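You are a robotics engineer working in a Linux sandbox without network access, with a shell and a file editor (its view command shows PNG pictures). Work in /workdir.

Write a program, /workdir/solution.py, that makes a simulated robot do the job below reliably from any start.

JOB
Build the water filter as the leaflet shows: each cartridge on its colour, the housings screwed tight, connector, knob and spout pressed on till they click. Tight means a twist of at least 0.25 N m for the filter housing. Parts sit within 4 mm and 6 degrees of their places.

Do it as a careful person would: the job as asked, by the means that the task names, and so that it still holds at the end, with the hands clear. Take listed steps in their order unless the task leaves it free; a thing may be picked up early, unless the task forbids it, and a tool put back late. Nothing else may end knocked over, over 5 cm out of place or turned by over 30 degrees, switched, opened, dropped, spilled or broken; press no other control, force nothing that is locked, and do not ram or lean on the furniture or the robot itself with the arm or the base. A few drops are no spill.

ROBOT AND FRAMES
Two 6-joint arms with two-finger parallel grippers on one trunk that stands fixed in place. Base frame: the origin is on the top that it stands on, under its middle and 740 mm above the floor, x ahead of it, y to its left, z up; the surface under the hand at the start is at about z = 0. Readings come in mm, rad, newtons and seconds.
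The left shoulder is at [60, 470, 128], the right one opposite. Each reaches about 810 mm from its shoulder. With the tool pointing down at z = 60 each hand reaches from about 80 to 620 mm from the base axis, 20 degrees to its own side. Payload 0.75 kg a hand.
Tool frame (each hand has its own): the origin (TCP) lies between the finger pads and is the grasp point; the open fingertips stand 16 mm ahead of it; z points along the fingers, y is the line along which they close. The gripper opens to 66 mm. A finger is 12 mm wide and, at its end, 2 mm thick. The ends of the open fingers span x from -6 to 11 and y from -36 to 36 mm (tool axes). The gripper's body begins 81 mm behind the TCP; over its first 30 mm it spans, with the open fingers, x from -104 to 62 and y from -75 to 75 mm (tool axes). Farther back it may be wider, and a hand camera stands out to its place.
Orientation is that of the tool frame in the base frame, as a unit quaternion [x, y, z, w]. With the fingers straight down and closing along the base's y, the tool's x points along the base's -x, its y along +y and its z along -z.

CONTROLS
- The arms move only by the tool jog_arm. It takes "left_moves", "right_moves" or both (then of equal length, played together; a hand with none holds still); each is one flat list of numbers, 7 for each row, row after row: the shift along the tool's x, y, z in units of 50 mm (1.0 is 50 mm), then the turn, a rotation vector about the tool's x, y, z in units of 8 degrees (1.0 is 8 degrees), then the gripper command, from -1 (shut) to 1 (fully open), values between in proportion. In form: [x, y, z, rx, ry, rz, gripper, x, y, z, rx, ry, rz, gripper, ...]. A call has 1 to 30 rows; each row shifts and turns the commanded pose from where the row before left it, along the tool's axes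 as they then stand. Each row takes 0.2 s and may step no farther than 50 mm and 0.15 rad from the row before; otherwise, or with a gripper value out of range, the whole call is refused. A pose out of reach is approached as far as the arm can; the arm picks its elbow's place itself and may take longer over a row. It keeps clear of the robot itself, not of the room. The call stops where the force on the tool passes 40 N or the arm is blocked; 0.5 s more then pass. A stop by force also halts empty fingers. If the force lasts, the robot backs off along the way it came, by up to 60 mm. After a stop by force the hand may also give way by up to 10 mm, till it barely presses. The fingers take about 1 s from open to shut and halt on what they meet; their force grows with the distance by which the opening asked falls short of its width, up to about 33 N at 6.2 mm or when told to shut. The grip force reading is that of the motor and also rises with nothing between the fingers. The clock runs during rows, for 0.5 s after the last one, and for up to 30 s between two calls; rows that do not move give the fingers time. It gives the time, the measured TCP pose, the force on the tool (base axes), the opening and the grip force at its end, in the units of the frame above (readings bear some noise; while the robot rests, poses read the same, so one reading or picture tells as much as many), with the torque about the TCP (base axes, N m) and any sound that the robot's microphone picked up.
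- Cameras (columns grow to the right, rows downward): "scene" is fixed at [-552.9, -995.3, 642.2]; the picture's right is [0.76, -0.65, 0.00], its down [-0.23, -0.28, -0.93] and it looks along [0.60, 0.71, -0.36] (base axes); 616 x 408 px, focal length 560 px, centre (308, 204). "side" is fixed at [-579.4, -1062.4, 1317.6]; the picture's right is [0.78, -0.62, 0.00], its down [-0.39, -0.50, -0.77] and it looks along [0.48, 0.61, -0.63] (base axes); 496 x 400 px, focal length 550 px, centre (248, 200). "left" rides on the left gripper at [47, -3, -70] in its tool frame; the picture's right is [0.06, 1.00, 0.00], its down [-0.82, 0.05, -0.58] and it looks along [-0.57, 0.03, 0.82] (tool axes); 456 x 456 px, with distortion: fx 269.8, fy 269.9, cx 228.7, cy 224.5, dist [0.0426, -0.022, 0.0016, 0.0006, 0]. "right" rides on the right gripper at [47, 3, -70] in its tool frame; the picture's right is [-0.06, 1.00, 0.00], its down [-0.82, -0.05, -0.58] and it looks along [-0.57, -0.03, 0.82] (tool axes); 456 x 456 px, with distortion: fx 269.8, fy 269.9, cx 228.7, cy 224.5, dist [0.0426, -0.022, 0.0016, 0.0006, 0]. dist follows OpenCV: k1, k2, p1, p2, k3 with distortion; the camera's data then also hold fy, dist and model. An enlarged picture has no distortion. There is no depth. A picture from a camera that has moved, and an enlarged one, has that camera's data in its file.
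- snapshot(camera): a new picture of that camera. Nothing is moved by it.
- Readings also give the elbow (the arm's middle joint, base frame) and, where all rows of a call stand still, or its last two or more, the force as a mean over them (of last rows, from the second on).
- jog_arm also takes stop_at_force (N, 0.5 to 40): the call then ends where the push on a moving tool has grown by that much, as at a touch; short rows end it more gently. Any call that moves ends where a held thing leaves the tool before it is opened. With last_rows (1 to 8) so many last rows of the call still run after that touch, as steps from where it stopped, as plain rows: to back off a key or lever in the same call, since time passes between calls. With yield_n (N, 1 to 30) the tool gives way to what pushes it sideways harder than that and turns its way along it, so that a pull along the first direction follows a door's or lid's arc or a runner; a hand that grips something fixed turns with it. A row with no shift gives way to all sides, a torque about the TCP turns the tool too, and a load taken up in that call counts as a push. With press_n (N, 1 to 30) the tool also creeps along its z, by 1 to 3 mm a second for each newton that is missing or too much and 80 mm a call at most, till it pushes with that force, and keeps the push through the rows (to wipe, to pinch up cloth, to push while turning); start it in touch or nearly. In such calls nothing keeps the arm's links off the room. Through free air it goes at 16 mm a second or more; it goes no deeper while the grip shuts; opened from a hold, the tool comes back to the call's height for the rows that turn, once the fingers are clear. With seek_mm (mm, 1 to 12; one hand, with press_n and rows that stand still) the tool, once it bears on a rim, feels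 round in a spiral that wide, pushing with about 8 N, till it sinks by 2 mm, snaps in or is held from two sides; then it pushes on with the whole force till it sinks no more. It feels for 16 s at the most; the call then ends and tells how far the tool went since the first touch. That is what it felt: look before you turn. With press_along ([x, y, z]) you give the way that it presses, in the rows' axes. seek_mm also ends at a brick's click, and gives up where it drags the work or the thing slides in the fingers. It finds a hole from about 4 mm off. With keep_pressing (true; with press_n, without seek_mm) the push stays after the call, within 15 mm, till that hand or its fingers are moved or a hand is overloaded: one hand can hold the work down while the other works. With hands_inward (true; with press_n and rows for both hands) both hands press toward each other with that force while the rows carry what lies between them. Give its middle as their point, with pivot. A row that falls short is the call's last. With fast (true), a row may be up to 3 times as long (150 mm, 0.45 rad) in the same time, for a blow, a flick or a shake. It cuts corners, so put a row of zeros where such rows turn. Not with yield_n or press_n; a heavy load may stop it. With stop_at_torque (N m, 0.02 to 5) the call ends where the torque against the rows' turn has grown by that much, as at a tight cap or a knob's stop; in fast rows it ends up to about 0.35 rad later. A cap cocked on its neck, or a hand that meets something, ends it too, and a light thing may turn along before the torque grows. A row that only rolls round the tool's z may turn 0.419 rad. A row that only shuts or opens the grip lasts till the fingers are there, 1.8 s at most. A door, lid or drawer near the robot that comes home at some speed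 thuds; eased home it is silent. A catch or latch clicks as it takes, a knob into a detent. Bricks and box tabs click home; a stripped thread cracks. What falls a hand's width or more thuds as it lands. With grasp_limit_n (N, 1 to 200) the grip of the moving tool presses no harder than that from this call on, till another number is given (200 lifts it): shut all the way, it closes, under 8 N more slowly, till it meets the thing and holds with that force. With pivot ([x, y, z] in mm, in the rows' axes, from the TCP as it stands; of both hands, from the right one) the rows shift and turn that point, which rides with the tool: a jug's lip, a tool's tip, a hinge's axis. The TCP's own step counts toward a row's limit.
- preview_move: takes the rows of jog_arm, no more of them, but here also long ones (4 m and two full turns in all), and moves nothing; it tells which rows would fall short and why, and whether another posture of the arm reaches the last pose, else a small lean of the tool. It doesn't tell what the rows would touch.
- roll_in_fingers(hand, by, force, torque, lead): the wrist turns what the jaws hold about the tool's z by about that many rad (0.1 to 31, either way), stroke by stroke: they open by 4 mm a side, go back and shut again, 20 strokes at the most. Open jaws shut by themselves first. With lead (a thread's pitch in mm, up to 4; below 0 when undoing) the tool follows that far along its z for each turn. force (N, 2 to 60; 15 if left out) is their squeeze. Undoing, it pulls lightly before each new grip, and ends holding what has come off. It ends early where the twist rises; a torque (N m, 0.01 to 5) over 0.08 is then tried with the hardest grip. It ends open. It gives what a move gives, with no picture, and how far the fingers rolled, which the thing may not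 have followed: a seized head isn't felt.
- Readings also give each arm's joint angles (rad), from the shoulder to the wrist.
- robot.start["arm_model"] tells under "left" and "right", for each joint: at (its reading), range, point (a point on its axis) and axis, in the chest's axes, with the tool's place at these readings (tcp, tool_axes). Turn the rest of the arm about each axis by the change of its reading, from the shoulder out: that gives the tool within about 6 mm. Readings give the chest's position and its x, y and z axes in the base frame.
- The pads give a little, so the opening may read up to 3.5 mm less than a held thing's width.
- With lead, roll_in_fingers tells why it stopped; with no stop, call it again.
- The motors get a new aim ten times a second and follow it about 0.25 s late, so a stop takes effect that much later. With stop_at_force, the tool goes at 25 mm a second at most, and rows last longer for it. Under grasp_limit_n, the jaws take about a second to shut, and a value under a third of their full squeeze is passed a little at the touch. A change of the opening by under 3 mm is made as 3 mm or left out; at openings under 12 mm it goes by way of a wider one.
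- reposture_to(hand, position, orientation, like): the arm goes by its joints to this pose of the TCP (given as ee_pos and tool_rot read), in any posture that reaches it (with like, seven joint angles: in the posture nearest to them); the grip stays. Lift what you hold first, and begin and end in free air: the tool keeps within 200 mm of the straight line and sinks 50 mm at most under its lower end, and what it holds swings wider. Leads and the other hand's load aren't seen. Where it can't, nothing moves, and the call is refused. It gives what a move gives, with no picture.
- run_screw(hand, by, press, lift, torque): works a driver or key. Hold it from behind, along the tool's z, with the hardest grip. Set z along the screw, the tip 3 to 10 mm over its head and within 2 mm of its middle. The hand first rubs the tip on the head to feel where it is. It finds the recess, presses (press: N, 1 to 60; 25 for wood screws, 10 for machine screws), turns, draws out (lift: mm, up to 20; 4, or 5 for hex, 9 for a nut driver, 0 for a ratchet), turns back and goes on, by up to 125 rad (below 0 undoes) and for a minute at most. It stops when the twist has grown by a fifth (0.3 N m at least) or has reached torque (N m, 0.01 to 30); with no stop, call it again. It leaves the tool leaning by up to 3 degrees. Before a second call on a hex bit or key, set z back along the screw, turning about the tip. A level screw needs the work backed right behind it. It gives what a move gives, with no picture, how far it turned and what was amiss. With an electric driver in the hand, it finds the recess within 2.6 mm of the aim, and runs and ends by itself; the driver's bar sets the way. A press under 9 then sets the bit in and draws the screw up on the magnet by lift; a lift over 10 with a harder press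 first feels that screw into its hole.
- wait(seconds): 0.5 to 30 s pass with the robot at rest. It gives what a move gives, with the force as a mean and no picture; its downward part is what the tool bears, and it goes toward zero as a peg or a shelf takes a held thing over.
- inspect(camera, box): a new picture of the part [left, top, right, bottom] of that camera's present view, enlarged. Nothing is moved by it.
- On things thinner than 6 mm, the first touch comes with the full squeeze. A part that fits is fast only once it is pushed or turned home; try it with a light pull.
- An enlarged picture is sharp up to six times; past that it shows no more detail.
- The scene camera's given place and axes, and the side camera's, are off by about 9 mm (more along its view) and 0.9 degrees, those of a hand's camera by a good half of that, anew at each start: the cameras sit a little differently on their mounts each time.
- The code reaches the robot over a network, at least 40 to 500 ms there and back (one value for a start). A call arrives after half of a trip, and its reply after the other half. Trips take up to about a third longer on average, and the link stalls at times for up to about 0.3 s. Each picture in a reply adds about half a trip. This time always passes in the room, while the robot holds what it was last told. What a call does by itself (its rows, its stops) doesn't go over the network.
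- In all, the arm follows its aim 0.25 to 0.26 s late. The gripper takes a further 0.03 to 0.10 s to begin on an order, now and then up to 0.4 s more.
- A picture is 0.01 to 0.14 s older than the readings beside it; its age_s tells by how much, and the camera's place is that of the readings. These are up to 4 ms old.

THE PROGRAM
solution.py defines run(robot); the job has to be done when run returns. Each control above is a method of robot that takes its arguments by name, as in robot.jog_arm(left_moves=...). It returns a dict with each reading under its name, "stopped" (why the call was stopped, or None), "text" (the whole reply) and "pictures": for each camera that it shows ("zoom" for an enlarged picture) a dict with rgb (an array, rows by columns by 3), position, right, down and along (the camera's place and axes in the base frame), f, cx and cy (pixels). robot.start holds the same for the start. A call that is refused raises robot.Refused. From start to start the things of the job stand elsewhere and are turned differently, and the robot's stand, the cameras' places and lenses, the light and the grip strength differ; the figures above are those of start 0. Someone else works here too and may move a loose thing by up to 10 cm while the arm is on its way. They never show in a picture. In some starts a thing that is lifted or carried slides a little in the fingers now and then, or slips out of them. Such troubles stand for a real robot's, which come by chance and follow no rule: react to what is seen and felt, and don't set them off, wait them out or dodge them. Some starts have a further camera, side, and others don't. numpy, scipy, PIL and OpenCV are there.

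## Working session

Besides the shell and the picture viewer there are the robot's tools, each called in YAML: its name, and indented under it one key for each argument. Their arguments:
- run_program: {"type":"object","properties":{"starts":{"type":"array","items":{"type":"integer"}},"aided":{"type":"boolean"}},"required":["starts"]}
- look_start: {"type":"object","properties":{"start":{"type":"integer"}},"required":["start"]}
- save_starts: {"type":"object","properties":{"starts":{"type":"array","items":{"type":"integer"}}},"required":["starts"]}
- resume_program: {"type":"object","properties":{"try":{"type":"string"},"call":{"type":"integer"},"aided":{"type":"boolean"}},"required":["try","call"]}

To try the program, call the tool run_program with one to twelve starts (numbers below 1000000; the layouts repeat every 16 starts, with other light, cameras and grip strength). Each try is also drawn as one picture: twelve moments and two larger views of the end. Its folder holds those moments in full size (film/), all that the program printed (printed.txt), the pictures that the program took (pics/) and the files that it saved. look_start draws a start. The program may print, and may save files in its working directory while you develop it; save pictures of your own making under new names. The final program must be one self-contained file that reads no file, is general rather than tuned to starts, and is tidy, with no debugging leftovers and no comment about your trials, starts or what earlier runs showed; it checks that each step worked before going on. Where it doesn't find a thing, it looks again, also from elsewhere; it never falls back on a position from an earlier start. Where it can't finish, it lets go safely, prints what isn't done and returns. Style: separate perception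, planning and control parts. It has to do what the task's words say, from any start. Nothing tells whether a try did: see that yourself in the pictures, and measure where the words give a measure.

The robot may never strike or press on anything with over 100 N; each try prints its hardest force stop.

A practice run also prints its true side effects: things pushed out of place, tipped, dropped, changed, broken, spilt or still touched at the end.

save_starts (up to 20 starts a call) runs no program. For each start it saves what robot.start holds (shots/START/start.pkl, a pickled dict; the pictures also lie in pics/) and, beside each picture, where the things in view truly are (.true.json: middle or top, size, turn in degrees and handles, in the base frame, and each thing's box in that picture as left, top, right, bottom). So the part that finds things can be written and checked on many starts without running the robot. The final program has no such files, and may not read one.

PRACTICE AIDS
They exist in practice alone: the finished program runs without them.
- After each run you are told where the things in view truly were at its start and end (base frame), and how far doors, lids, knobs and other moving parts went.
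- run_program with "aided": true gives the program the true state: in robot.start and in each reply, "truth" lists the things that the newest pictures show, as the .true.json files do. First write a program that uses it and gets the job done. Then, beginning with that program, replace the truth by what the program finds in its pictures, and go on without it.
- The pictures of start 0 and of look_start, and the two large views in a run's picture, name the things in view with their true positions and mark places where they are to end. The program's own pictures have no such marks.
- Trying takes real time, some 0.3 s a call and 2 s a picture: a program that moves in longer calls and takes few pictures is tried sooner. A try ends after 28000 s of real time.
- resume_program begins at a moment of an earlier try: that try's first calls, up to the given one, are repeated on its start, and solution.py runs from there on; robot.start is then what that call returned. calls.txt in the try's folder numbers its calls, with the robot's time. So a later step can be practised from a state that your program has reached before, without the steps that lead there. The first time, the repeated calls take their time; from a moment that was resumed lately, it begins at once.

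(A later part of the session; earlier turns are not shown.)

```bash
cd /workdir; cat src/h_arm_control* src/i_workcell*
```

```text
# ======================================================================
# Control: one arm
# ======================================================================


class Arm:
    """Moves one arm, and keeps its latest readings and the posture that it was last told to take."""

    def __init__(self, robot, side):
        self.robot, self.side = robot, side
        reading = self.read_pose(robot.start)
        self.linkage = Linkage(side, inverse(reading) @ picture_pose(self.fresh_picture()))
        self.has_clicked = False
        self.take(robot.start)
        self.aim, self.aim_is_known = self.joints, False
        self.jaws = self.opening
        self.load = None

    def read_pose(self, reply):
        return pose(Rotation.from_quat(reply[f"{self.side}_tool_rot"]).as_matrix(), reply[f"{self.side}_ee_pos"])

    def take(self, reply):
        self.joints = self.linkage.solve(self.read_pose(reply))
        self.force = np.array(reply[f"{self.side}_wrist_force"])
        self.opening = reply[f"{self.side}_gripper_width"]
        self.has_clicked |= any(sound in str(reply.get("heard")) for sound in ("snap", "click"))

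    @property
    def tool(self):
        return self.linkage.true_tool(self.joints)

    @property
    def is_holding(self):
        return self.load is not None and self.opening > min(0.5 * self.load.grip.width, 5.0)

    def balls(self):
        """Balls around the hand and what it holds."""
        held = [surface_balls(placed(self.load.kind.hull, self.load.pose))] if self.load else []
        return np.vstack([hand_balls(self.opening), *held])

    def fresh_picture(self):
        return self.robot.snapshot(camera=self.side)["pictures"][self.side]

    def view(self, target=None, size=None):
        """A new picture; with a target, one that is enlarged to about that size (mm) around it."""
        return self.as_view(self.fresh_picture() if target is None else self.enlarged(target, size))

    def enlarged(self, target, size):
        x, y, depth = carry(inverse(self.tool @ self.linkage.camera_mount()), target)
        depth = max(depth, 30.0)
        half = np.clip(135 * size / depth, 45, 228)
        centre = np.clip(228 + 270 * np.array([x, y]) / depth, half, 456 - half)
        box = [int(v) for v in (*(centre - half), *(centre + half))]
        return self.robot.inspect(camera=self.side, box=box)["pictures"]["zoom"]

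    def as_view(self, picture):
        joints = self.linkage.solve(picture_pose(picture) @ inverse(self.linkage.mount))
        return View(picture, self.linkage, joints, self.opening)

    def play(self, postures, **options):
        """Run through the postures, a row each."""
        poses = self.linkage.forward(np.vstack([self.aim, postures]))
        steps = inverse(poses[:-1]) @ poses[1:]
        rows = np.c_[steps[:, :3, 3] / 50, turn_vector(steps[:, :3, :3]) / (8 * DEG),
                     np.full(len(steps), min(2 * self.jaws / FULL_OPENING - 1, 1.0))].round(7)
        for first in range(0, len(rows), 30):
            try:
                reply = self.robot.jog_arm(**{f"{self.side}_moves": rows[first:first + 30].ravel().tolist()}, **options)
            except self.robot.Refused as refusal:
                raise Trouble(f"the {self.side} arm refused a move: {refusal}")
            self.take(reply)
            self.aim = postures[first:first + 30][-1]
            if reply["stopped"]:
                self.aim, self.aim_is_known = self.joints, False
                raise Trouble(f"the {self.side} arm stopped: {reply['stopped']}")
            if self.load and not self.is_holding:
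                raise Trouble(f"the {self.load.kind.name} slipped out of the fingers")

    def renew_aim(self, joints):
        """Go to a posture by an absolute command, after which the aim is known again."""
        tool = self.linkage.forward(joints)
        like = np.insert(joints * JOINT_SIGNS[self.side], 2, 0.0)
        try:
            self.take(self.robot.reposture_to(hand=self.side, position=tool[:3, 3].tolist(), like=like.tolist(),
                                              orientation=Rotation.from_matrix(tool[:3, :3]).as_quat().tolist()))
            self.aim, self.aim_is_known = joints, True
        except self.robot.Refused:
            self.aim = self.joints

    def follow(self, waypoints):
        """Travel through free air and come to rest."""
        postures = between(self.linkage, [self.aim, *waypoints], 42, 0.135)
        self.play(np.vstack([postures, postures[-1]]))
        strayed = difference(self.linkage.forward(self.joints), self.linkage.forward(self.aim))
        if not self.aim_is_known or np.linalg.norm(strayed[:3]) > 22 or np.abs(self.joints - self.aim).max() > 0.3:
            self.renew_aim(self.aim)

    def roll(self, to, pace, **options):
        """Turn the last joint alone, to that angle."""
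        postures = np.tile(self.aim, (int(abs(to - self.aim[5]) / pace) + 1, 1))
        postures[:, 5] = np.linspace(self.aim[5], to, len(postures) + 1)[1:]
        self.play(postures, **options)

    def twist(self, to, pace, torque):
        """Roll to that angle; True if the torque against it ends the roll first."""
        try:
            self.roll(to, pace, stop_at_torque=torque)
        except Trouble as trouble:
            if "torque grew" not in str(trouble):
                raise
            return True
        return False

    def set_jaws(self, opening):
        self.jaws = opening
        self.play(self.aim[None])

    def nudge(self, point, way, rotation=(0, 0, 0)):
        """Shift the aim, and turn it about the point (tool frame)."""
        aimed = self.linkage.true_tool(self.aim)
        axes = turn(rotation) @ aimed[:3, :3]
        target = pose(axes, carry(aimed, point) + way - axes @ point)
        change = self.linkage.readings_for(target) - self.linkage.readings_for(aimed)
        if not np.abs(change).max() < 0.7:
            raise Trouble("the arm is at the end of its reach")
        self.play(between(self.linkage, [self.aim, self.aim + change], 42, 0.135))


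class Stroke:
    """Leads a point of the tool along a straight line to its goal, step by step, and feels what it meets.

    Friction in the joints reads as force and makes the tool trail its aim, so each step corrects the
    last, and the force counts from what it was in free motion.
    """

    def __init__(self, arm, along, goal, point):
        self.arm, self.along, self.goal, self.point = arm, along, goal, np.asarray(point, float)
        self.free_forces, self.free_lag = [], np.zeros(6)

    @property
    def error(self):
        return carry(self.goal, self.point) - carry(self.arm.tool, self.point)

    @property
    def left(self):
        return self.error @ self.along

    @property
    def aside(self):
        return self.error - self.left * self.along

    @property
    def push(self):
        free = np.median(self.free_forces[-5:]) if len(self.free_forces) > 1 else 14.0
        return -self.arm.force @ self.along - free

    def step(self, advance, is_guided=False):
        """Go on and correct the course; where the part is guided by its seat, only a gross error."""
        aside, twist = self.aside, difference(self.goal, self.arm.tool)[3:]
        off, angle, left = np.linalg.norm(aside), np.linalg.norm(twist), self.left
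        sideways = unit(aside) * (0.4 * max(off - 1.2, 0) if is_guided else 0.8 * off)
        turning = unit(twist) * min(0.7 * angle, 0.1) * (angle > (2.0 if is_guided else 0.5) * DEG)
        self.arm.nudge(self.point, sideways + advance * self.along, turning)
        if left - self.left > max(0.65 * advance, 0.8) and self.push < 4:
            self.free_forces.append(-self.arm.force @ self.along)
            self.free_lag = self.arm.aim - self.arm.joints

    def run_to(self, end, pace, limit=12.0, within=np.inf, is_guided=False):
        """Go on till `end` mm are left and the point is so near its line. False if the push passes the limit first."""
        patience = 6
        for _ in range(70):
            remaining = self.left - end
            if self.push > limit:
                return False
            if remaining < 0.7 and (np.linalg.norm(self.aside) < within or not patience):
                return True
            patience -= remaining < 0.7
            self.step(np.clip(0.55 * remaining, 1.5, pace) * (remaining >= 0.7), is_guided)
        raise Trouble("the arm doesn't follow its aim")

    def press(self, limit):
        """Push on until there is a click, or the push passes the limit."""
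        for _ in range(40):
            if self.arm.has_clicked or self.push > limit or self.left < -8:
                return
            self.step(2.0, is_guided=True)

    def relax(self, back=0.0):
        """Take the push off, and draw the aim back by so much more."""
        eased = self.arm.linkage.true_tool(self.arm.joints + self.free_lag)
        self.arm.play(between(self.arm.linkage, [self.arm.aim, self.arm.linkage.readings_for(
            shift(*-back * self.along) @ eased)], 42, 0.135))

    def leave(self, pace):
        """Go to a goal in free air, gently at first. False if something holds the tool back."""
        whole = self.left
        for _ in range(20):
            if self.left < 4 or self.push > 18:
                break
            self.step(min(self.left, pace + 0.8 * max(whole - self.left, 0)))
        return self.left < 4

    def back_out(self, distance):
        """Return along the line till so much is left."""
        return Stroke(self.arm, -self.along, shift(*-distance * self.along) @ self.goal, self.point).leave(7)


def withdraw(arm, distance):
    """Draw the open hand back along its fingers."""
    Stroke(arm, -arm.tool[:3, 2], arm.tool @ shift(z=-distance), PADS).leave(8)


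# ======================================================================
# Control: both arms, and looking about
# ======================================================================


class Workcell:
    """Moves one arm at a time clear of everything, and keeps the scene up to date."""

    def __init__(self, robot):
        self.arms = [Arm(robot, side) for side in SHOULDERS]
        self.linkages = [arm.linkage for arm in self.arms]
        self.scene = Scene()
        self.parked = set()

    def arm_of(self, linkage):
        return self.arms[self.linkages.index(linkage)]

    def other(self, arm):
        return self.arms[1 - self.arms.index(arm)]

    def nearest_arms(self, place):
        return sorted(self.arms, key=lambda arm: np.linalg.norm(place - arm.linkage.shoulder))

    def travel(self, arm, joints):
        other = self.other(arm)
        obstacles = self.scene.obstacles() + arm_hull(other.linkage, other.joints)
        arm.follow(plan_route(arm.linkage, arm.joints, joints, arm.balls(), obstacles)[1:])

    def park(self, arm):
        if arm not in self.parked:
            self.travel(arm, parking_posture(arm.linkage))
            self.parked.add(arm)

    def go(self, arm, joints):
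        if not self.other(arm).load:
            self.park(self.other(arm))
        self.parked.discard(arm)
        self.travel(arm, joints)

    def views_from(self, arm, postures, target=None, size=None):
        """Views from those of the postures that the arm can get to."""
        for posture in postures:
            try:
                self.go(arm, posture)
            except Trouble:
                if arm.load and not arm.is_holding:
                    raise
            else:
                yield arm.view(target, size)

    def views_around(self, target, count, size=None, distances=(280, 350), elevations=(50, 65, 80)):
        """Views of a place from several sides, by the arm that holds a part or else the nearest that can."""
        for arm in [arm for arm in self.arms if arm.load] or self.nearest_arms(target):
            postures = looking_postures(arm.linkage, target, distances, elevations, count, arm.balls(),
                                        self.scene.obstacles(), [s for s in self.scene.hulls() if distance_to([s], target) > 0])
            if len(postures):
                return list(self.views_from(arm, postures, target if size else None, size))
        return []

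    def survey(self):
        """Look over the table, calibrate the arms, and find the job's things."""
        scene = self.scene
        views = [arm.view() for arm in self.arms]
        for arm in self.arms:
            self.park(arm)
        for arm in self.arms:
            views += self.views_from(arm, survey_postures(arm.linkage))
        views += self.calibrate(views)
        for view in views:
            view.locate()
        scene.explore(views)
        if any(scene.missing(kind) > 0 for kinds in SEARCH_ORDER for kind in kinds):
            views = list(self.sweep())
            scene.explore(views)
        for holder in scene.of_kind(HOLDER):
            scene.seek([SPOUT], self.views_around(holder.middle + 70 * UP, 3, 260, (300, 350), (45, 55, 70)))
        scene.fence_off()

    def calibrate(self, views):
        """Find the base, and calibrate both arms on it. Gives the views that this took."""
        calibration, more = Calibration(self.linkages), []
        calibration.begin(views[::-1])
        for arm in self.arms[::-1]:
            for distances in ((290, 360, 450), (320, 400)):
                target = carry(calibration.base, SLAB_TOP * UP)
                for view in self.views_from(arm, calibration_postures(arm.linkage, target, distances, self.scene.obstacles())):
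                    calibration.use(view)
                    more.append(view)
                if len(calibration.sightings[arm.linkage]) >= 7:
                    break
            if len(calibration.sightings[arm.linkage]) < 4:
                raise Trouble(f"the {arm.side} hand doesn't see the base well enough")
            arm.linkage.calibrated = True
        self.scene.base.pose = calibration.base
        self.scene.things.append(self.scene.base)
        return more

    def sweep(self):
        """Views of the whole table, piece by piece."""
        for row, y in enumerate(np.linspace(-420, 560, 6)):
            for x in (170, 430)[::1 - 2 * (row % 2)]:
                yield from self.views_around(np.array([x, y, 20.0]), 1, distances=(330, 400), elevations=(65, 80))

    def search(self, kind, near):
        """Look for a part that is missing: around the place, if there is one, and then all over the table."""
        if near is not None:
            views = self.views_around(np.r_[near[:2], 20.0], 3)
            self.scene.seek([kind], views, near[:2] + [[-190], [190]])
        if self.scene.missing(kind) > 0:
            self.scene.seek([kind], list(self.sweep()))

    def find_base(self):
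        """Look for the base from farther off."""
        base = self.scene.base
        for view in self.views_around(carry(base.pose, SLAB_TOP * UP), 3, distances=(360, 430)):
            load = next((arm.load for arm in self.arms if arm.load), None)
            if refind_base(self.scene, view, load):
                return
        raise Trouble("the base isn't to be seen")
```

```bash
cd /workdir; cat src/j_job*
```

```text
# ======================================================================
# Control: the job
# ======================================================================

ATTEMPTS = 7
RING_TILT = 8 * DEG
# A part that is a little off its seat slides in under this push (N), and doesn't yet slip in the fingers.
PROBE = 14.0
TIGHT, WRIST_TRAVEL = 0.4, 2.8
# Where to try a seat: along the camera's line of sight, where it is least sure, and across it.
SEARCH_OFFSETS = [(0, 0), (1.7, 0), (-1.7, 0), (0, 1.3), (0, -1.3), (3.4, 0), (-3.4, 0)]


class Job:
    """Takes the parts to their places, one step of the leaflet after the other."""

    def __init__(self, robot):
        self.robot = robot
        self.cell = Workcell(robot)
        self.scene = self.cell.scene
        self.arm = self.cell.arms[0]
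        self.last_seen = None
        self.failures = []
        self.screwed = 0.0

    def persist(self, action, step):
        """Repeat the action, setting things right after each trouble, till it says that it is done."""
        for _ in range(ATTEMPTS):
            try:
                if action(step):
                    return
            except Trouble as trouble:
                print(f"{step.kind.name}: {trouble}")
                self.recover()
        raise Trouble(f"the {step.kind.name} didn't get into its place")

    def fit(self, step):
        """Take a part for the step to the base, or else to a place from which that can be done."""
        if not self.scene.of_kind(step.kind) or self.last_seen is not None:
            self.cell.search(step.kind, self.last_seen)
            self.last_seen = None
        if not self.scene.of_kind(step.kind):
            raise Trouble("there is none to be seen")
        transfer = plan_step(self.cell.linkages, self.scene, step, self.failures)
        self.failures.append(transfer)
        self.pick(transfer)
        if transfer.table_pose is not None:
            self.set_down(transfer.table_pose)
            self.failures.pop()
            return False
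        for onward in transfer.passes:
            self.pass_on(onward)
        self.insert(step)
        if step.clicks:
            self.scene.mount(step, step.home)
        return step.clicks or self.check(step, step.let_go if step.kind is HOUSING else step.home)

    def approach(self, transfer):
        """Bring the open fingers around the thing, correcting by what the camera sees on the way."""
        arm = self.arm = self.cell.arm_of(transfer.linkage)
        thing, grip = transfer.thing, transfer.grip
        planned = thing.pose = thing.pose @ transfer.turn
        arm.jaws = jaw_opening(grip)
        self.cell.go(arm, arm.linkage.readings_for(planned @ grip.tool @ shift(z=-STANDOFF)))
        if not track(self.scene, thing, arm.view(), False):
            self.lose(thing)
        moved = difference(thing.pose @ grip.tool, planned @ grip.tool)
        if np.linalg.norm(moved[:3]) > 22 or np.linalg.norm(moved[3:]) > 20 * DEG:
            self.failures.clear()
            raise Trouble("it isn't where it was")
        stroke = Stroke(arm, (thing.pose @ grip.tool)[:3, 2], thing.pose @ grip.tool, PADS)
        if stroke.run_to(38, 16, within=2.5):
            if not track(self.scene, thing, arm.view(thing.middle, 1.5 * thing.kind.size + 20), True):
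                stroke.back_out(STANDOFF)
                self.lose(thing)
            stroke.goal = thing.pose @ grip.tool
            stroke.run_to(0, 7, 8, within=1.2)
        if stroke.push > 4:
            stroke.relax(2)
        if stroke.left > min(0.6 * grip.width, 8):
            stroke.back_out(STANDOFF)
            raise Trouble("the fingers met something on their way")
        return stroke

    def lose(self, thing):
        self.scene.things.remove(thing)
        self.last_seen = thing.middle
        self.failures.clear()
        raise Trouble("it has gone from its place")

    def grasp(self, transfer):
        thing, grip = transfer.thing, transfer.grip
        stroke = self.approach(transfer)
        arm = self.arm
        held = inverse(arm.tool) @ thing.pose
        arm.set_jaws(0)
        if abs(arm.opening + 0.8 - grip.width) > min(4.5, 0.45 * grip.width):
            arm.set_jaws(jaw_opening(grip))
            stroke.back_out(STANDOFF)
            raise Trouble("the fingers didn't close on it")
        self.scene.things.remove(thing)
        arm.load = Load(thing.kind, grip, shift(y=-(held @ grip.tool)[1, 3]) @ held)

    def pick(self, transfer):
        self.grasp(transfer)
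        arm = self.arm
        if not Stroke(arm, UP, shift(z=LIFT) @ arm.tool, arm.load.pose[:3, 3]).leave(7):
            raise Trouble("it doesn't come free")

    def pass_on(self, onward):
        """Hold the load out, and take it with the other hand."""
        giver, scene = self.arm, self.scene
        joints, transfer = plan_meeting(self.cell.linkages, giver.linkage, giver.load, onward, scene.obstacles())
        self.cell.go(giver, joints)
        for last_try in (False, False, True):
            track_load(scene, giver.view(), giver.load)
            transfer.thing = Thing(giver.load.kind, giver.tool @ giver.load.pose)
            scene.things.append(transfer.thing)
            try:
                self.grasp(transfer)
                break
            except Trouble:
                scene.things = [thing for thing in scene.things if thing is not transfer.thing]
                self.arm, self.last_seen = giver, None
                giver.set_jaws(0)
                if last_try:
                    raise
        self.let_go(giver)

    def hover(self, part_pose, heights):
        """Carry the part over a pose, which it gives back turned as suits the hand."""
        arm, obstacles = self.arm, self.scene.obstacles()
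        part_pose = best_turn(arm.linkage, arm.load, part_pose, obstacles, heights[-1])
        self.cell.go(arm, highest_hover(arm.linkage, part_pose @ inverse(arm.load.pose), heights, arm.balls(), obstacles))
        return part_pose

    def release(self, stroke):
        if stroke.push > 3:
            stroke.relax(2)
        self.let_go(self.arm)

    def let_go(self, arm):
        grip, arm.load = arm.load.grip, None
        arm.set_jaws(jaw_opening(grip))
        withdraw(arm, STANDOFF)

    def set_down(self, table_pose):
        arm, load = self.arm, self.arm.load
        table_pose = self.hover(table_pose, [LIFT])
        track_load(self.scene, arm.view(), load)
        table_pose = aligned(load.kind, table_pose, arm.tool @ load.pose)
        stroke = Stroke(arm, -UP, table_pose @ inverse(load.pose), carry(load.pose, load.kind.middle))
        stroke.run_to(7, 10)
        stroke.run_to(-9, 2.5, 6, is_guided=True)
        self.scene.things.append(Thing(load.kind, table_pose))
        self.release(stroke)

    def sight(self, step, is_close):
        """See how the base stands and how the part sits in the fingers; False if the base isn't where it was."""
        arm, scene = self.arm, self.scene
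        seat = carry(scene.base.pose @ step.pose(step.mouth), [0, 0, 10])
        view = arm.view(seat, 110 if step.kind in (KNOB, CONNECTOR, SPOUT) else 150) if is_close else arm.view()
        sees_base = track_base(scene, view, arm.load, seat if is_close else None)
        track_load(scene, view, arm.load)
        return sees_base

    def seat_goal(self, step, offset=(0, 0)):
        """The pose of the tool that has the part where it is to be let go."""
        arm, load = self.arm, self.arm.load
        seat = aligned(step.kind, self.scene.base.pose @ step.pose(step.let_go), arm.tool @ load.pose)
        across = unit(arm.tool[:3, 1] * [1, 1, 0])
        seat[:3, 3] += offset[0] * np.cross(across, UP) + offset[1] * across
        if step.kind is RING:
            wall = load.grip.tool[1, 3]
            seat = seat @ shift(y=wall + 0.8 * np.sign(wall)) @ about(0, np.sign(wall) * RING_TILT) @ shift(y=-wall)
        return seat @ inverse(load.pose)

    def insert(self, step):
        arm, scene = self.arm, self.scene
        depth, free = step.mouth - step.let_go, step.clear - step.let_go
        heights = [free + more for more in (70, 45) if sees_seat(arm.linkage, step, arm.load.grip, step.clear + more)]
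        for _ in range(2):
            self.hover(scene.base.pose @ step.pose(step.let_go), heights + [free + HOVER])
            if self.sight(step, False):
                break
            self.cell.find_base()
        else:
            raise Trouble("it can't be made out over its place")
        stroke = Stroke(arm, -scene.base.pose[:3, 2], self.seat_goal(step), arm.load.pose[:3, 3])
        if step.kind is HOUSING and not (stroke.run_to(free + 6, 14, within=1.5) and stroke.run_to(depth + 25, 12, 9)):
            stroke.back_out(free + HOVER)
            raise Trouble("it doesn't pass over the cartridge")
        for offset in SEARCH_OFFSETS:
            stroke.run_to(depth + (16 if step.kind is RING else 10), 14, within=1.5)
            self.sight(step, True)
            stroke.goal, stroke.point = self.seat_goal(step, offset), arm.load.pose[:3, 3]
            if self.enter(step, stroke):
                return self.release(stroke)
            arm.load.was_pushed = True
            stroke.back_out(depth + 18)
        stroke.back_out(free + HOVER)
        raise Trouble("it doesn't go into its place")

    def enter(self, step, stroke):
        """Lead the part from just over its seat to where it is let go; False if it sticks on the way."""
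        depth = step.mouth - step.let_go
        if step.kind is RING:
            stroke.run_to(7, 2.5, 7, within=0.6)
            stroke.run_to(0, 2, 6, within=0.6)
            return stroke.left < 3
        self.arm.has_clicked = False
        stroke.run_to(depth + 3, 2.5, 7, within=0.7)
        stroke.run_to(depth - 3, 2, 4)
        if not stroke.run_to(max(0.4 * depth, 2.5), 2.5, min(step.push, PROBE), is_guided=True):
            return self.arm.has_clicked
        stroke.press(step.push)
        return self.arm.has_clicked if step.clicks else stroke.left < 3.5

    def check(self, step, height):
        """Look whether the part sits at that height in its place. If it is near but not in it, it counts as loose."""
        scene, kind = self.scene, step.kind
        middle, size = carry(scene.base.pose @ step.pose(height), kind.middle), 1.3 * kind.size + 70
        for look in range(3):
            views = self.cell.views_around(middle, look, size)[-1:] if look else [self.arm.view(middle, size)]
            scene.mount(step, height)
            for view in views:
                track_base(scene, view, None, None if look else middle)
            scene.mount(step, None)
            offset = seated_pose(scene, step, views, height)
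            if is_seated(offset):
                scene.mount(step, height)
                return True
            if offset is not None and look:
                scene.things.append(Thing(kind, scene.base.pose @ step.pose(height) @ offset))
                return False
        self.last_seen = middle
        return False

    def tighten(self, step):
        """Take the housing from above and screw it down till it is tight."""
        scene = self.scene
        linkage, tool = plan_screwing(self.cell.linkages, scene.base.pose @ step.pose(step.let_go), scene.obstacles())
        arm = self.arm = self.cell.arm_of(linkage)
        place = inverse(scene.base.pose) @ tool
        arm.jaws = FULL_OPENING
        self.cell.go(arm, highest_hover(linkage, tool, [70, 45], arm.balls(), scene.obstacles()))
        if not track_base(scene, arm.view(), None):
            self.cell.find_base()
            return False
        stroke = Stroke(arm, -scene.base.pose[:3, 2], scene.base.pose @ place, np.zeros(3))
        if not (stroke.run_to(33, 12, within=1.5) and stroke.run_to(0, 8, 8, within=0.8)):
            raise Trouble("the fingers don't get around it")
        is_tight = self.screw()
        arm.roll(0.0, 0.4)
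        withdraw(arm, 60)
        if is_tight and self.screwed > THREAD_LENGTH - 2.5:
            scene.mount(step, step.home)
            return True
        return is_tight and self.check(step, step.home)

    def screw(self):
        """Turn the housing stroke by stroke: briskly down its thread, slowly where it may get tight. Ends open."""
        arm = self.arm
        for _ in range(6):
            arm.roll(-WRIST_TRAVEL, 0.4)
            arm.set_jaws(0)
            if abs(arm.opening - SCREWING_GRIP.width) > 5:
                raise Trouble("the fingers didn't close on it")
            is_tight = False
            while arm.aim[5] < WRIST_TRAVEL - 0.01 and not is_tight:
                start, brisk = arm.aim[5], THREAD_LENGTH - 2.0 - self.screwed
                span = min(WRIST_TRAVEL - start, np.clip(brisk, 1.4, 2.8))
                is_tight = arm.twist(start + span, 0.3 if brisk >= span else 0.05, TIGHT)
                self.screwed += arm.aim[5] - start
                if not is_tight:
                    arm.nudge(np.zeros(3), -UP * THREAD_PITCH * span / (2 * np.pi))
            arm.set_jaws(FULL_OPENING)
            if is_tight:
                arm.renew_aim(arm.joints)
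                return True
        return False

    def recover(self):
        """Get the hand into free air, and what it still holds onto the table."""
        arm = self.arm
        for _ in range(3):
            try:
                if arm.load and not arm.is_holding:
                    arm.load, self.last_seen = None, carry(arm.tool, PADS)
                if not arm.load:
                    arm.set_jaws(max(arm.jaws, 30))
                if min(clearances(arm.linkage, arm.joints, arm.balls(), self.scene.obstacles())) < 25:
                    Stroke(arm, UP, shift(z=LIFT) @ arm.tool, PADS).leave(7)
                if arm.load:
                    self.set_down(plan_put_away(arm.linkage, arm.load, arm.tool, self.scene.obstacles()))
                return
            except Trouble as trouble:
                print(trouble)

    def do(self, step):
        self.failures, self.screwed = [], 0.0
        self.persist(self.fit, step)
        if step.kind is HOUSING:
            self.persist(self.tighten, step)

    def finish(self):
        """Let go of what is still held, and take the hands out of the way."""
        if self.arm.load:
            self.recover()
        for arm in sorted(self.cell.arms, key=lambda arm: arm is not self.arm):
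            try:
                self.cell.park(arm)
            except Trouble as trouble:
                print(trouble)


def run(robot):
    job, to_do = Job(robot), list(STEPS)
    try:
        job.cell.survey()
        while to_do:
            job.do(to_do[0])
            to_do.pop(0)
    except Trouble as trouble:
        print(f"Given up: {trouble}.")
    job.finish()
    print("Not done: " + ", ".join(step.kind.name for step in to_do) if to_do else "The filter is built.")
```

```bash
cd /workdir; cat src/f_tracking* src/f_scene*
```

```text
# ======================================================================
# Perception: following things from close by
# ======================================================================

FAR_OFF, NEARBY, CLOSE = (20, 14, 10, 7, 4, 2, 1.5), (10, 7, 4, 2, 1.5), (5, 3, 2, 1.5, 1)


@dataclass(eq=False)
class Load:
    """A part in the fingers, with its pose in the tool's frame."""
    kind: Kind
    grip: Grip
    pose: np.ndarray
    was_pushed: bool = False


def aligned(kind, frame, like):
    """The pose of a round thing, turned about its own axis to be most like the other."""
    if not kind.is_round:
        return frame
    r = frame[:3, :3].T @ like[:3, :3]
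    return frame @ about(2, np.arctan2(r[1, 0] - r[0, 1], r[0, 0] + r[1, 1]))


def local_slack(kind, frame, shift_mm):
    """How far a resting thing may seem from the pose to an arm that sees it from a new posture."""
    upright_and_round = kind.is_round and abs(frame[2, 2]) > 0.9
    tilt = 2.0 if kind is SPOUT else 0.6
    return slack((shift_mm, shift_mm, min(shift_mm, 2.5)), (tilt, tilt, 0.01 if upright_and_round else shift_mm),
                 pivot=frame[:3, :3] @ kind.middle)


def track(scene, thing, view, is_close):
    """Update the thing's pose from a view of it; False if it isn't about where it was."""
    kind, others = thing.kind, scene.shapes(thing)
    if is_close:
        fits = [judge(kind, [view], thing.pose, local_slack(kind, thing.pose, 2), others, CLOSE)]
    else:
        starts = [thing.pose] + [guess for rest in kind.rests if kind is not SPOUT for guess in guesses(
            kind, rest, [view], thing.middle[:2] + [[-35], [35]], scene.hulls(thing, *scene.of_kind(BOARD)), 1)]
        fits = [judge(kind, [view], start, local_slack(kind, start, 7), others, FAR_OFF if k == 0 else NEARBY)
                for k, start in enumerate(starts)]
    best = max(fits, key=lambda fit: fit.merit + 0.05 * (fit is fits[0]))
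    if best.merit < 0.8 * LEAST_MERIT[kind]:
        return False
    thing.pose = aligned(kind, best.pose, thing.pose)
    return True


def track_base(scene, view, load, seat=None):
    """Update the base's pose from a view past the load, or a close one of a seat; False if it isn't about where it was."""
    base = scene.base
    others = scene.shapes(base) + (placed(load.kind.shape, view.tool @ load.pose) if load else [])
    if seat is not None:
        prior = slack(2, 0.4, pivot=seat - base.pose[:3, 3]) + keep_depth(view, seat, base.pose, 0.2)
        fit = judge(base.kind, [view], base.pose, prior, others, CLOSE)
    else:
        level = flat(*base.pose[:2, 3], heading(base.pose))
        fit = max((judge(base.kind, [view], level, slack((8, 8, 3), (0.7, 0.7, 2)), others, reaches)
                   for reaches in (FAR_OFF, NEARBY)), key=lambda fit: fit.score)
    if fit.score < (0.5 if seat is None else 0.4) or fit.likeness < 0.3:
        return False
    base.pose = fit.pose
    return True


def refind_base(scene, view, load):
    """Update the pose of a base that may have been moved; False if the view doesn't show it."""
    base = scene.base
    others = scene.shapes(base) + (placed(load.kind.shape, view.tool @ load.pose) if load else [])
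    starts = [flat(*base.pose[:2, 3], heading(base.pose))] + guesses(
        BASE, BASE.rests[0], [view], base.pose[:2, 3] + [[-130], [130]], FURNITURE, 3)
    best = max((judge(base.kind, [view], start, slack((15, 15, 3), (0.7, 0.7, 6)), others, FAR_OFF) for start in starts),
               key=lambda fit: fit.merit)
    if best.score < 0.55 or best.likeness < 0.35:
        return False
    base.pose = best.pose
    return True


def track_load(scene, view, load):
    """Update how the part sits in the fingers, where it may slide, and turn about their closing line.

    Its distance from the camera is hard to see, and is kept unless the part is seen to have moved.
    """
    pads = carry(load.grip.tool, PADS)
    turns = np.array([4, 5, 3] if load.kind is RING else [1.5, 5, 1.5 if load.kind.is_round else 4])
    middle, held = carry(load.pose, pads), view.tool @ load.pose

    def fit_from(angle, slide, scale, reaches, more=0):
        guess = view.tool @ shift(*middle) @ about(1, angle * DEG) @ shift(*-middle) @ load.pose @ shift(z=slide)
        prior = slack(scale * np.array([3, 1.5, 3]), scale * turns, view.tool[:3, :3], guess[:3, :3] @ (pads - slide * UP))
        return fit_shape([view], load.kind.shape, guess, prior + more, scene.shapes(), reaches)

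    best = fit_from(0, 0, 0.3, CLOSE, keep_depth(view, held[:3, 3], held, 0.08))
    moved = np.linalg.norm(carry(best.pose, pads) - carry(held, pads))
    if load.was_pushed or best.score < 0.5 or moved > 1.5 or angle_between(best.pose[:3, 2], held[:3, 2]) > 3 * DEG:
        fits = [fit_from(0, slide, 1, NEARBY) for slide in np.arange(0, 0.18 * load.kind.size, 5.0)]
        fits += [fit_from(angle, 0, 1.5, FAR_OFF) for angle in (0, -12, 12, -25, 25)]
        free = max(fits, key=lambda fit: fit.score)
        best = free if free.score > best.score + 0.08 else best
    if best.score < 0.38:
        return False
    load.pose = inverse(view.tool) @ best.pose
    return True


def seated_pose(scene, step, views, height):
    """Where the step's part is, in the frame of its seat at that height; None if it isn't about there."""
    seat, kind = scene.base.pose @ step.pose(height), step.kind
    starts = [np.eye(4), shift(z=step.mouth - height)]
    if kind is RING:
        starts += [about(2, angle) @ shift(-7, 0, 12) @ about(1, -25 * DEG) @ about(2, -angle) for angle in np.arange(6) * 60 * DEG]
    fits = [judge(kind, views, seat @ start, slack((2, 2, 4), (4, 4, 0.01 if kind.is_round else 6), seat[:3, :3]),
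                  scene.shapes(), NEARBY) for start in starts]
    best = max(fits, key=lambda fit: fit.merit + 0.03 * (fit is fits[0]))
    return inverse(seat) @ best.pose if best.merit > 0.7 * LEAST_MERIT[kind] else None


def is_seated(offset):
    return offset is not None and np.linalg.norm(offset[:3, 3]) < 3.5 and angle_between(offset[:3, 2], UP) < 5 * DEG


# ======================================================================
# Perception: what stands where
# ======================================================================

# Kinds that look alike are sought together. The plainest come first, and hide from the later ones.
SEARCH_ORDER = [[RING], [BOARD], [HOLDER], list(CARTRIDGES.values()), [HOUSING], [CONNECTOR], [KNOB]]
LEAST_MERIT = {RING: 0.18, BOARD: 0.2, HOLDER: 0.2, HOUSING: 0.16, CONNECTOR: 0.18, KNOB: 0.38, SPOUT: 0.2,
               BASE: 0.3, **{kind: 0.4 for kind in CARTRIDGES.values()}}
WALL = block([715, -1200, 0], [900, 1200, 1200], WHITE)
AROUND_POLE = tube(54, 0, 150, BLACK)


@dataclass(eq=False)
class Thing:
    kind: Kind
    pose: np.ndarray

    @property
    def shape(self):
        return placed(self.kind.shape, self.pose)

    @property
    def hull(self):
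        return placed(self.kind.hull, self.pose)

    @property
    def middle(self):
        return carry(self.pose, self.kind.middle)


def unexplored(low, high):
    """Room for whatever may stand on the table between these values of y."""
    return [block([-60, low, 0], [760, high, 175], BLACK), block([440, low, 0], [760, high, 280], BLACK)]


class Scene:
    """The things on the table. Mounted parts count as part of the base."""

    def __init__(self):
        self.base = Thing(BASE, None)
        self.things = []
        self.mounted = {}
        self.fences = unexplored(-1000, 1000)

    def of_kind(self, kind):
        return [thing for thing in self.things if thing.kind is kind]

    def missing(self, kind):
        count = len(self.of_kind(kind)) + sum(step.kind is kind for step in self.mounted)
        return (3 if kind in (RING, HOUSING) else 1) - count

    def shapes(self, *without):
        return FURNITURE + [s for thing in self.things if thing not in without for s in thing.shape]

    def hulls(self, *without):
        return FURNITURE + [s for thing in self.things if thing not in without for s in thing.hull]

    def obstacles(self, *without):
        return self.hulls(*without) + self.fences + [WALL, AROUND_POLE]

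    def mount(self, step, height):
        """Note that the step's part sits at that height on the base, or with None that it doesn't."""
        self.mounted.pop(step, None)
        if height is not None:
            self.mounted[step] = Thing(step.kind, step.pose(height))
        parts = self.mounted.values()
        self.base.kind = replace(BASE, shape=BASE.shape + [s for part in parts for s in part.shape],
                                 hull=BASE.hull + [s for part in parts for s in part.hull])

    def accept(self, found):
        """Add those of the (kind, fit) pairs that are clear enough, still missing and not inside another thing."""
        old, new = self.hulls(), []
        for kind, fit in sorted(found, key=lambda pair: -pair[1].merit):
            points = carry(fit.pose, surface_points(kind.hull))
            has_room = distance_to(old, points).min() > -4 and distance_to(new, points).min() > 5
            has_room &= all(np.linalg.norm(other.middle - points.mean(0)) > 18 for other in self.of_kind(kind))
            if fit.merit > LEAST_MERIT[kind] and self.missing(kind) > 0 and has_room:
                self.things.append(Thing(kind, fit.pose))
                new += self.things[-1].hull
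        return bool(new)

    def seek(self, kinds, views, region=WHOLE_TABLE):
        if SPOUT in kinds and self.missing(SPOUT) > 0:
            self.seek_spout_in_holder(views)
        while any(self.missing(kind) > 0 for kind in kinds):
            carriers = self.of_kind(BOARD) if RING in kinds else self.of_kind(RING) if BOARD in kinds else []
            found = [(kind, fit) for kind in kinds if self.missing(kind) > 0 for fit in
                     candidates(kind, views, self.shapes(), self.hulls(*carriers), region, 4 if kind.size > 70 else 9)]
            if not self.accept(found):
                break

    def seek_spout_in_holder(self, views):
        for holder in self.of_kind(HOLDER):
            places = [holder.pose @ about(2, side) @ SPOUT_IN_HOLDER for side in (0, np.pi)]
            fits = []
            for place, yaw in itertools.product(places, np.arange(0, 360, 15) * DEG):
                guess = place @ about(2, yaw) @ about(1, 2 * DEG)
                best_views = views_of(SPOUT, guess, views, self.shapes(), 4)
                fits.append(fit_shape(best_views, SPOUT.shape, guess, slack(2, (2, 2, 10)), self.shapes(), (5, 3, 1.5)))
            best = max(fits, key=lambda fit: fit.score)
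            if best.score > 0.4:
                self.things.append(Thing(SPOUT, best.pose))

    def seek_leaflet(self, views):
        fits = [judge(LEAFLET, views_of(LEAFLET, guess, views, [], 6), guess, slack((25, 25, 1), (0.5, 0.5, 4)),
                      self.shapes(), (20, 14, 10, 7, 4, 2)) for guess in
                guesses(LEAFLET_FOOT, LEAFLET_FOOT.rests[0], views, np.array([[380, -450], [650, 450]]), self.hulls(), 4)]
        best = max(fits, key=lambda fit: fit.merit, default=Fit(None))
        if best.score > 0.5:
            self.things.append(Thing(LEAFLET, best.pose))

    def explore(self, views):
        """Find what is still missing, but for the spout, which takes a closer look."""
        if not self.of_kind(LEAFLET):
            self.seek_leaflet(views)
        for kinds in SEARCH_ORDER:
            self.seek(kinds, views)

    def fence_off(self):
        """Keep the arms off the table to both sides of the job's things."""
        ys = [thing.middle[1] for thing in self.things]
        right, left = min(min(ys), -250), max(max(ys), 400)
        self.fences = [block([170, -1000, 0], [760, right - 100, 32], BLACK), block([-60, left + 100, 0], [760, 1000, 32], BLACK),
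                       *placed(unexplored(-1000, right - 230), shift(230)), *unexplored(left + 230, 1000)]
        if not self.of_kind(LEAFLET):
            self.fences.append(block([500, -250, 0], [760, 400, 270], PAPER))
```

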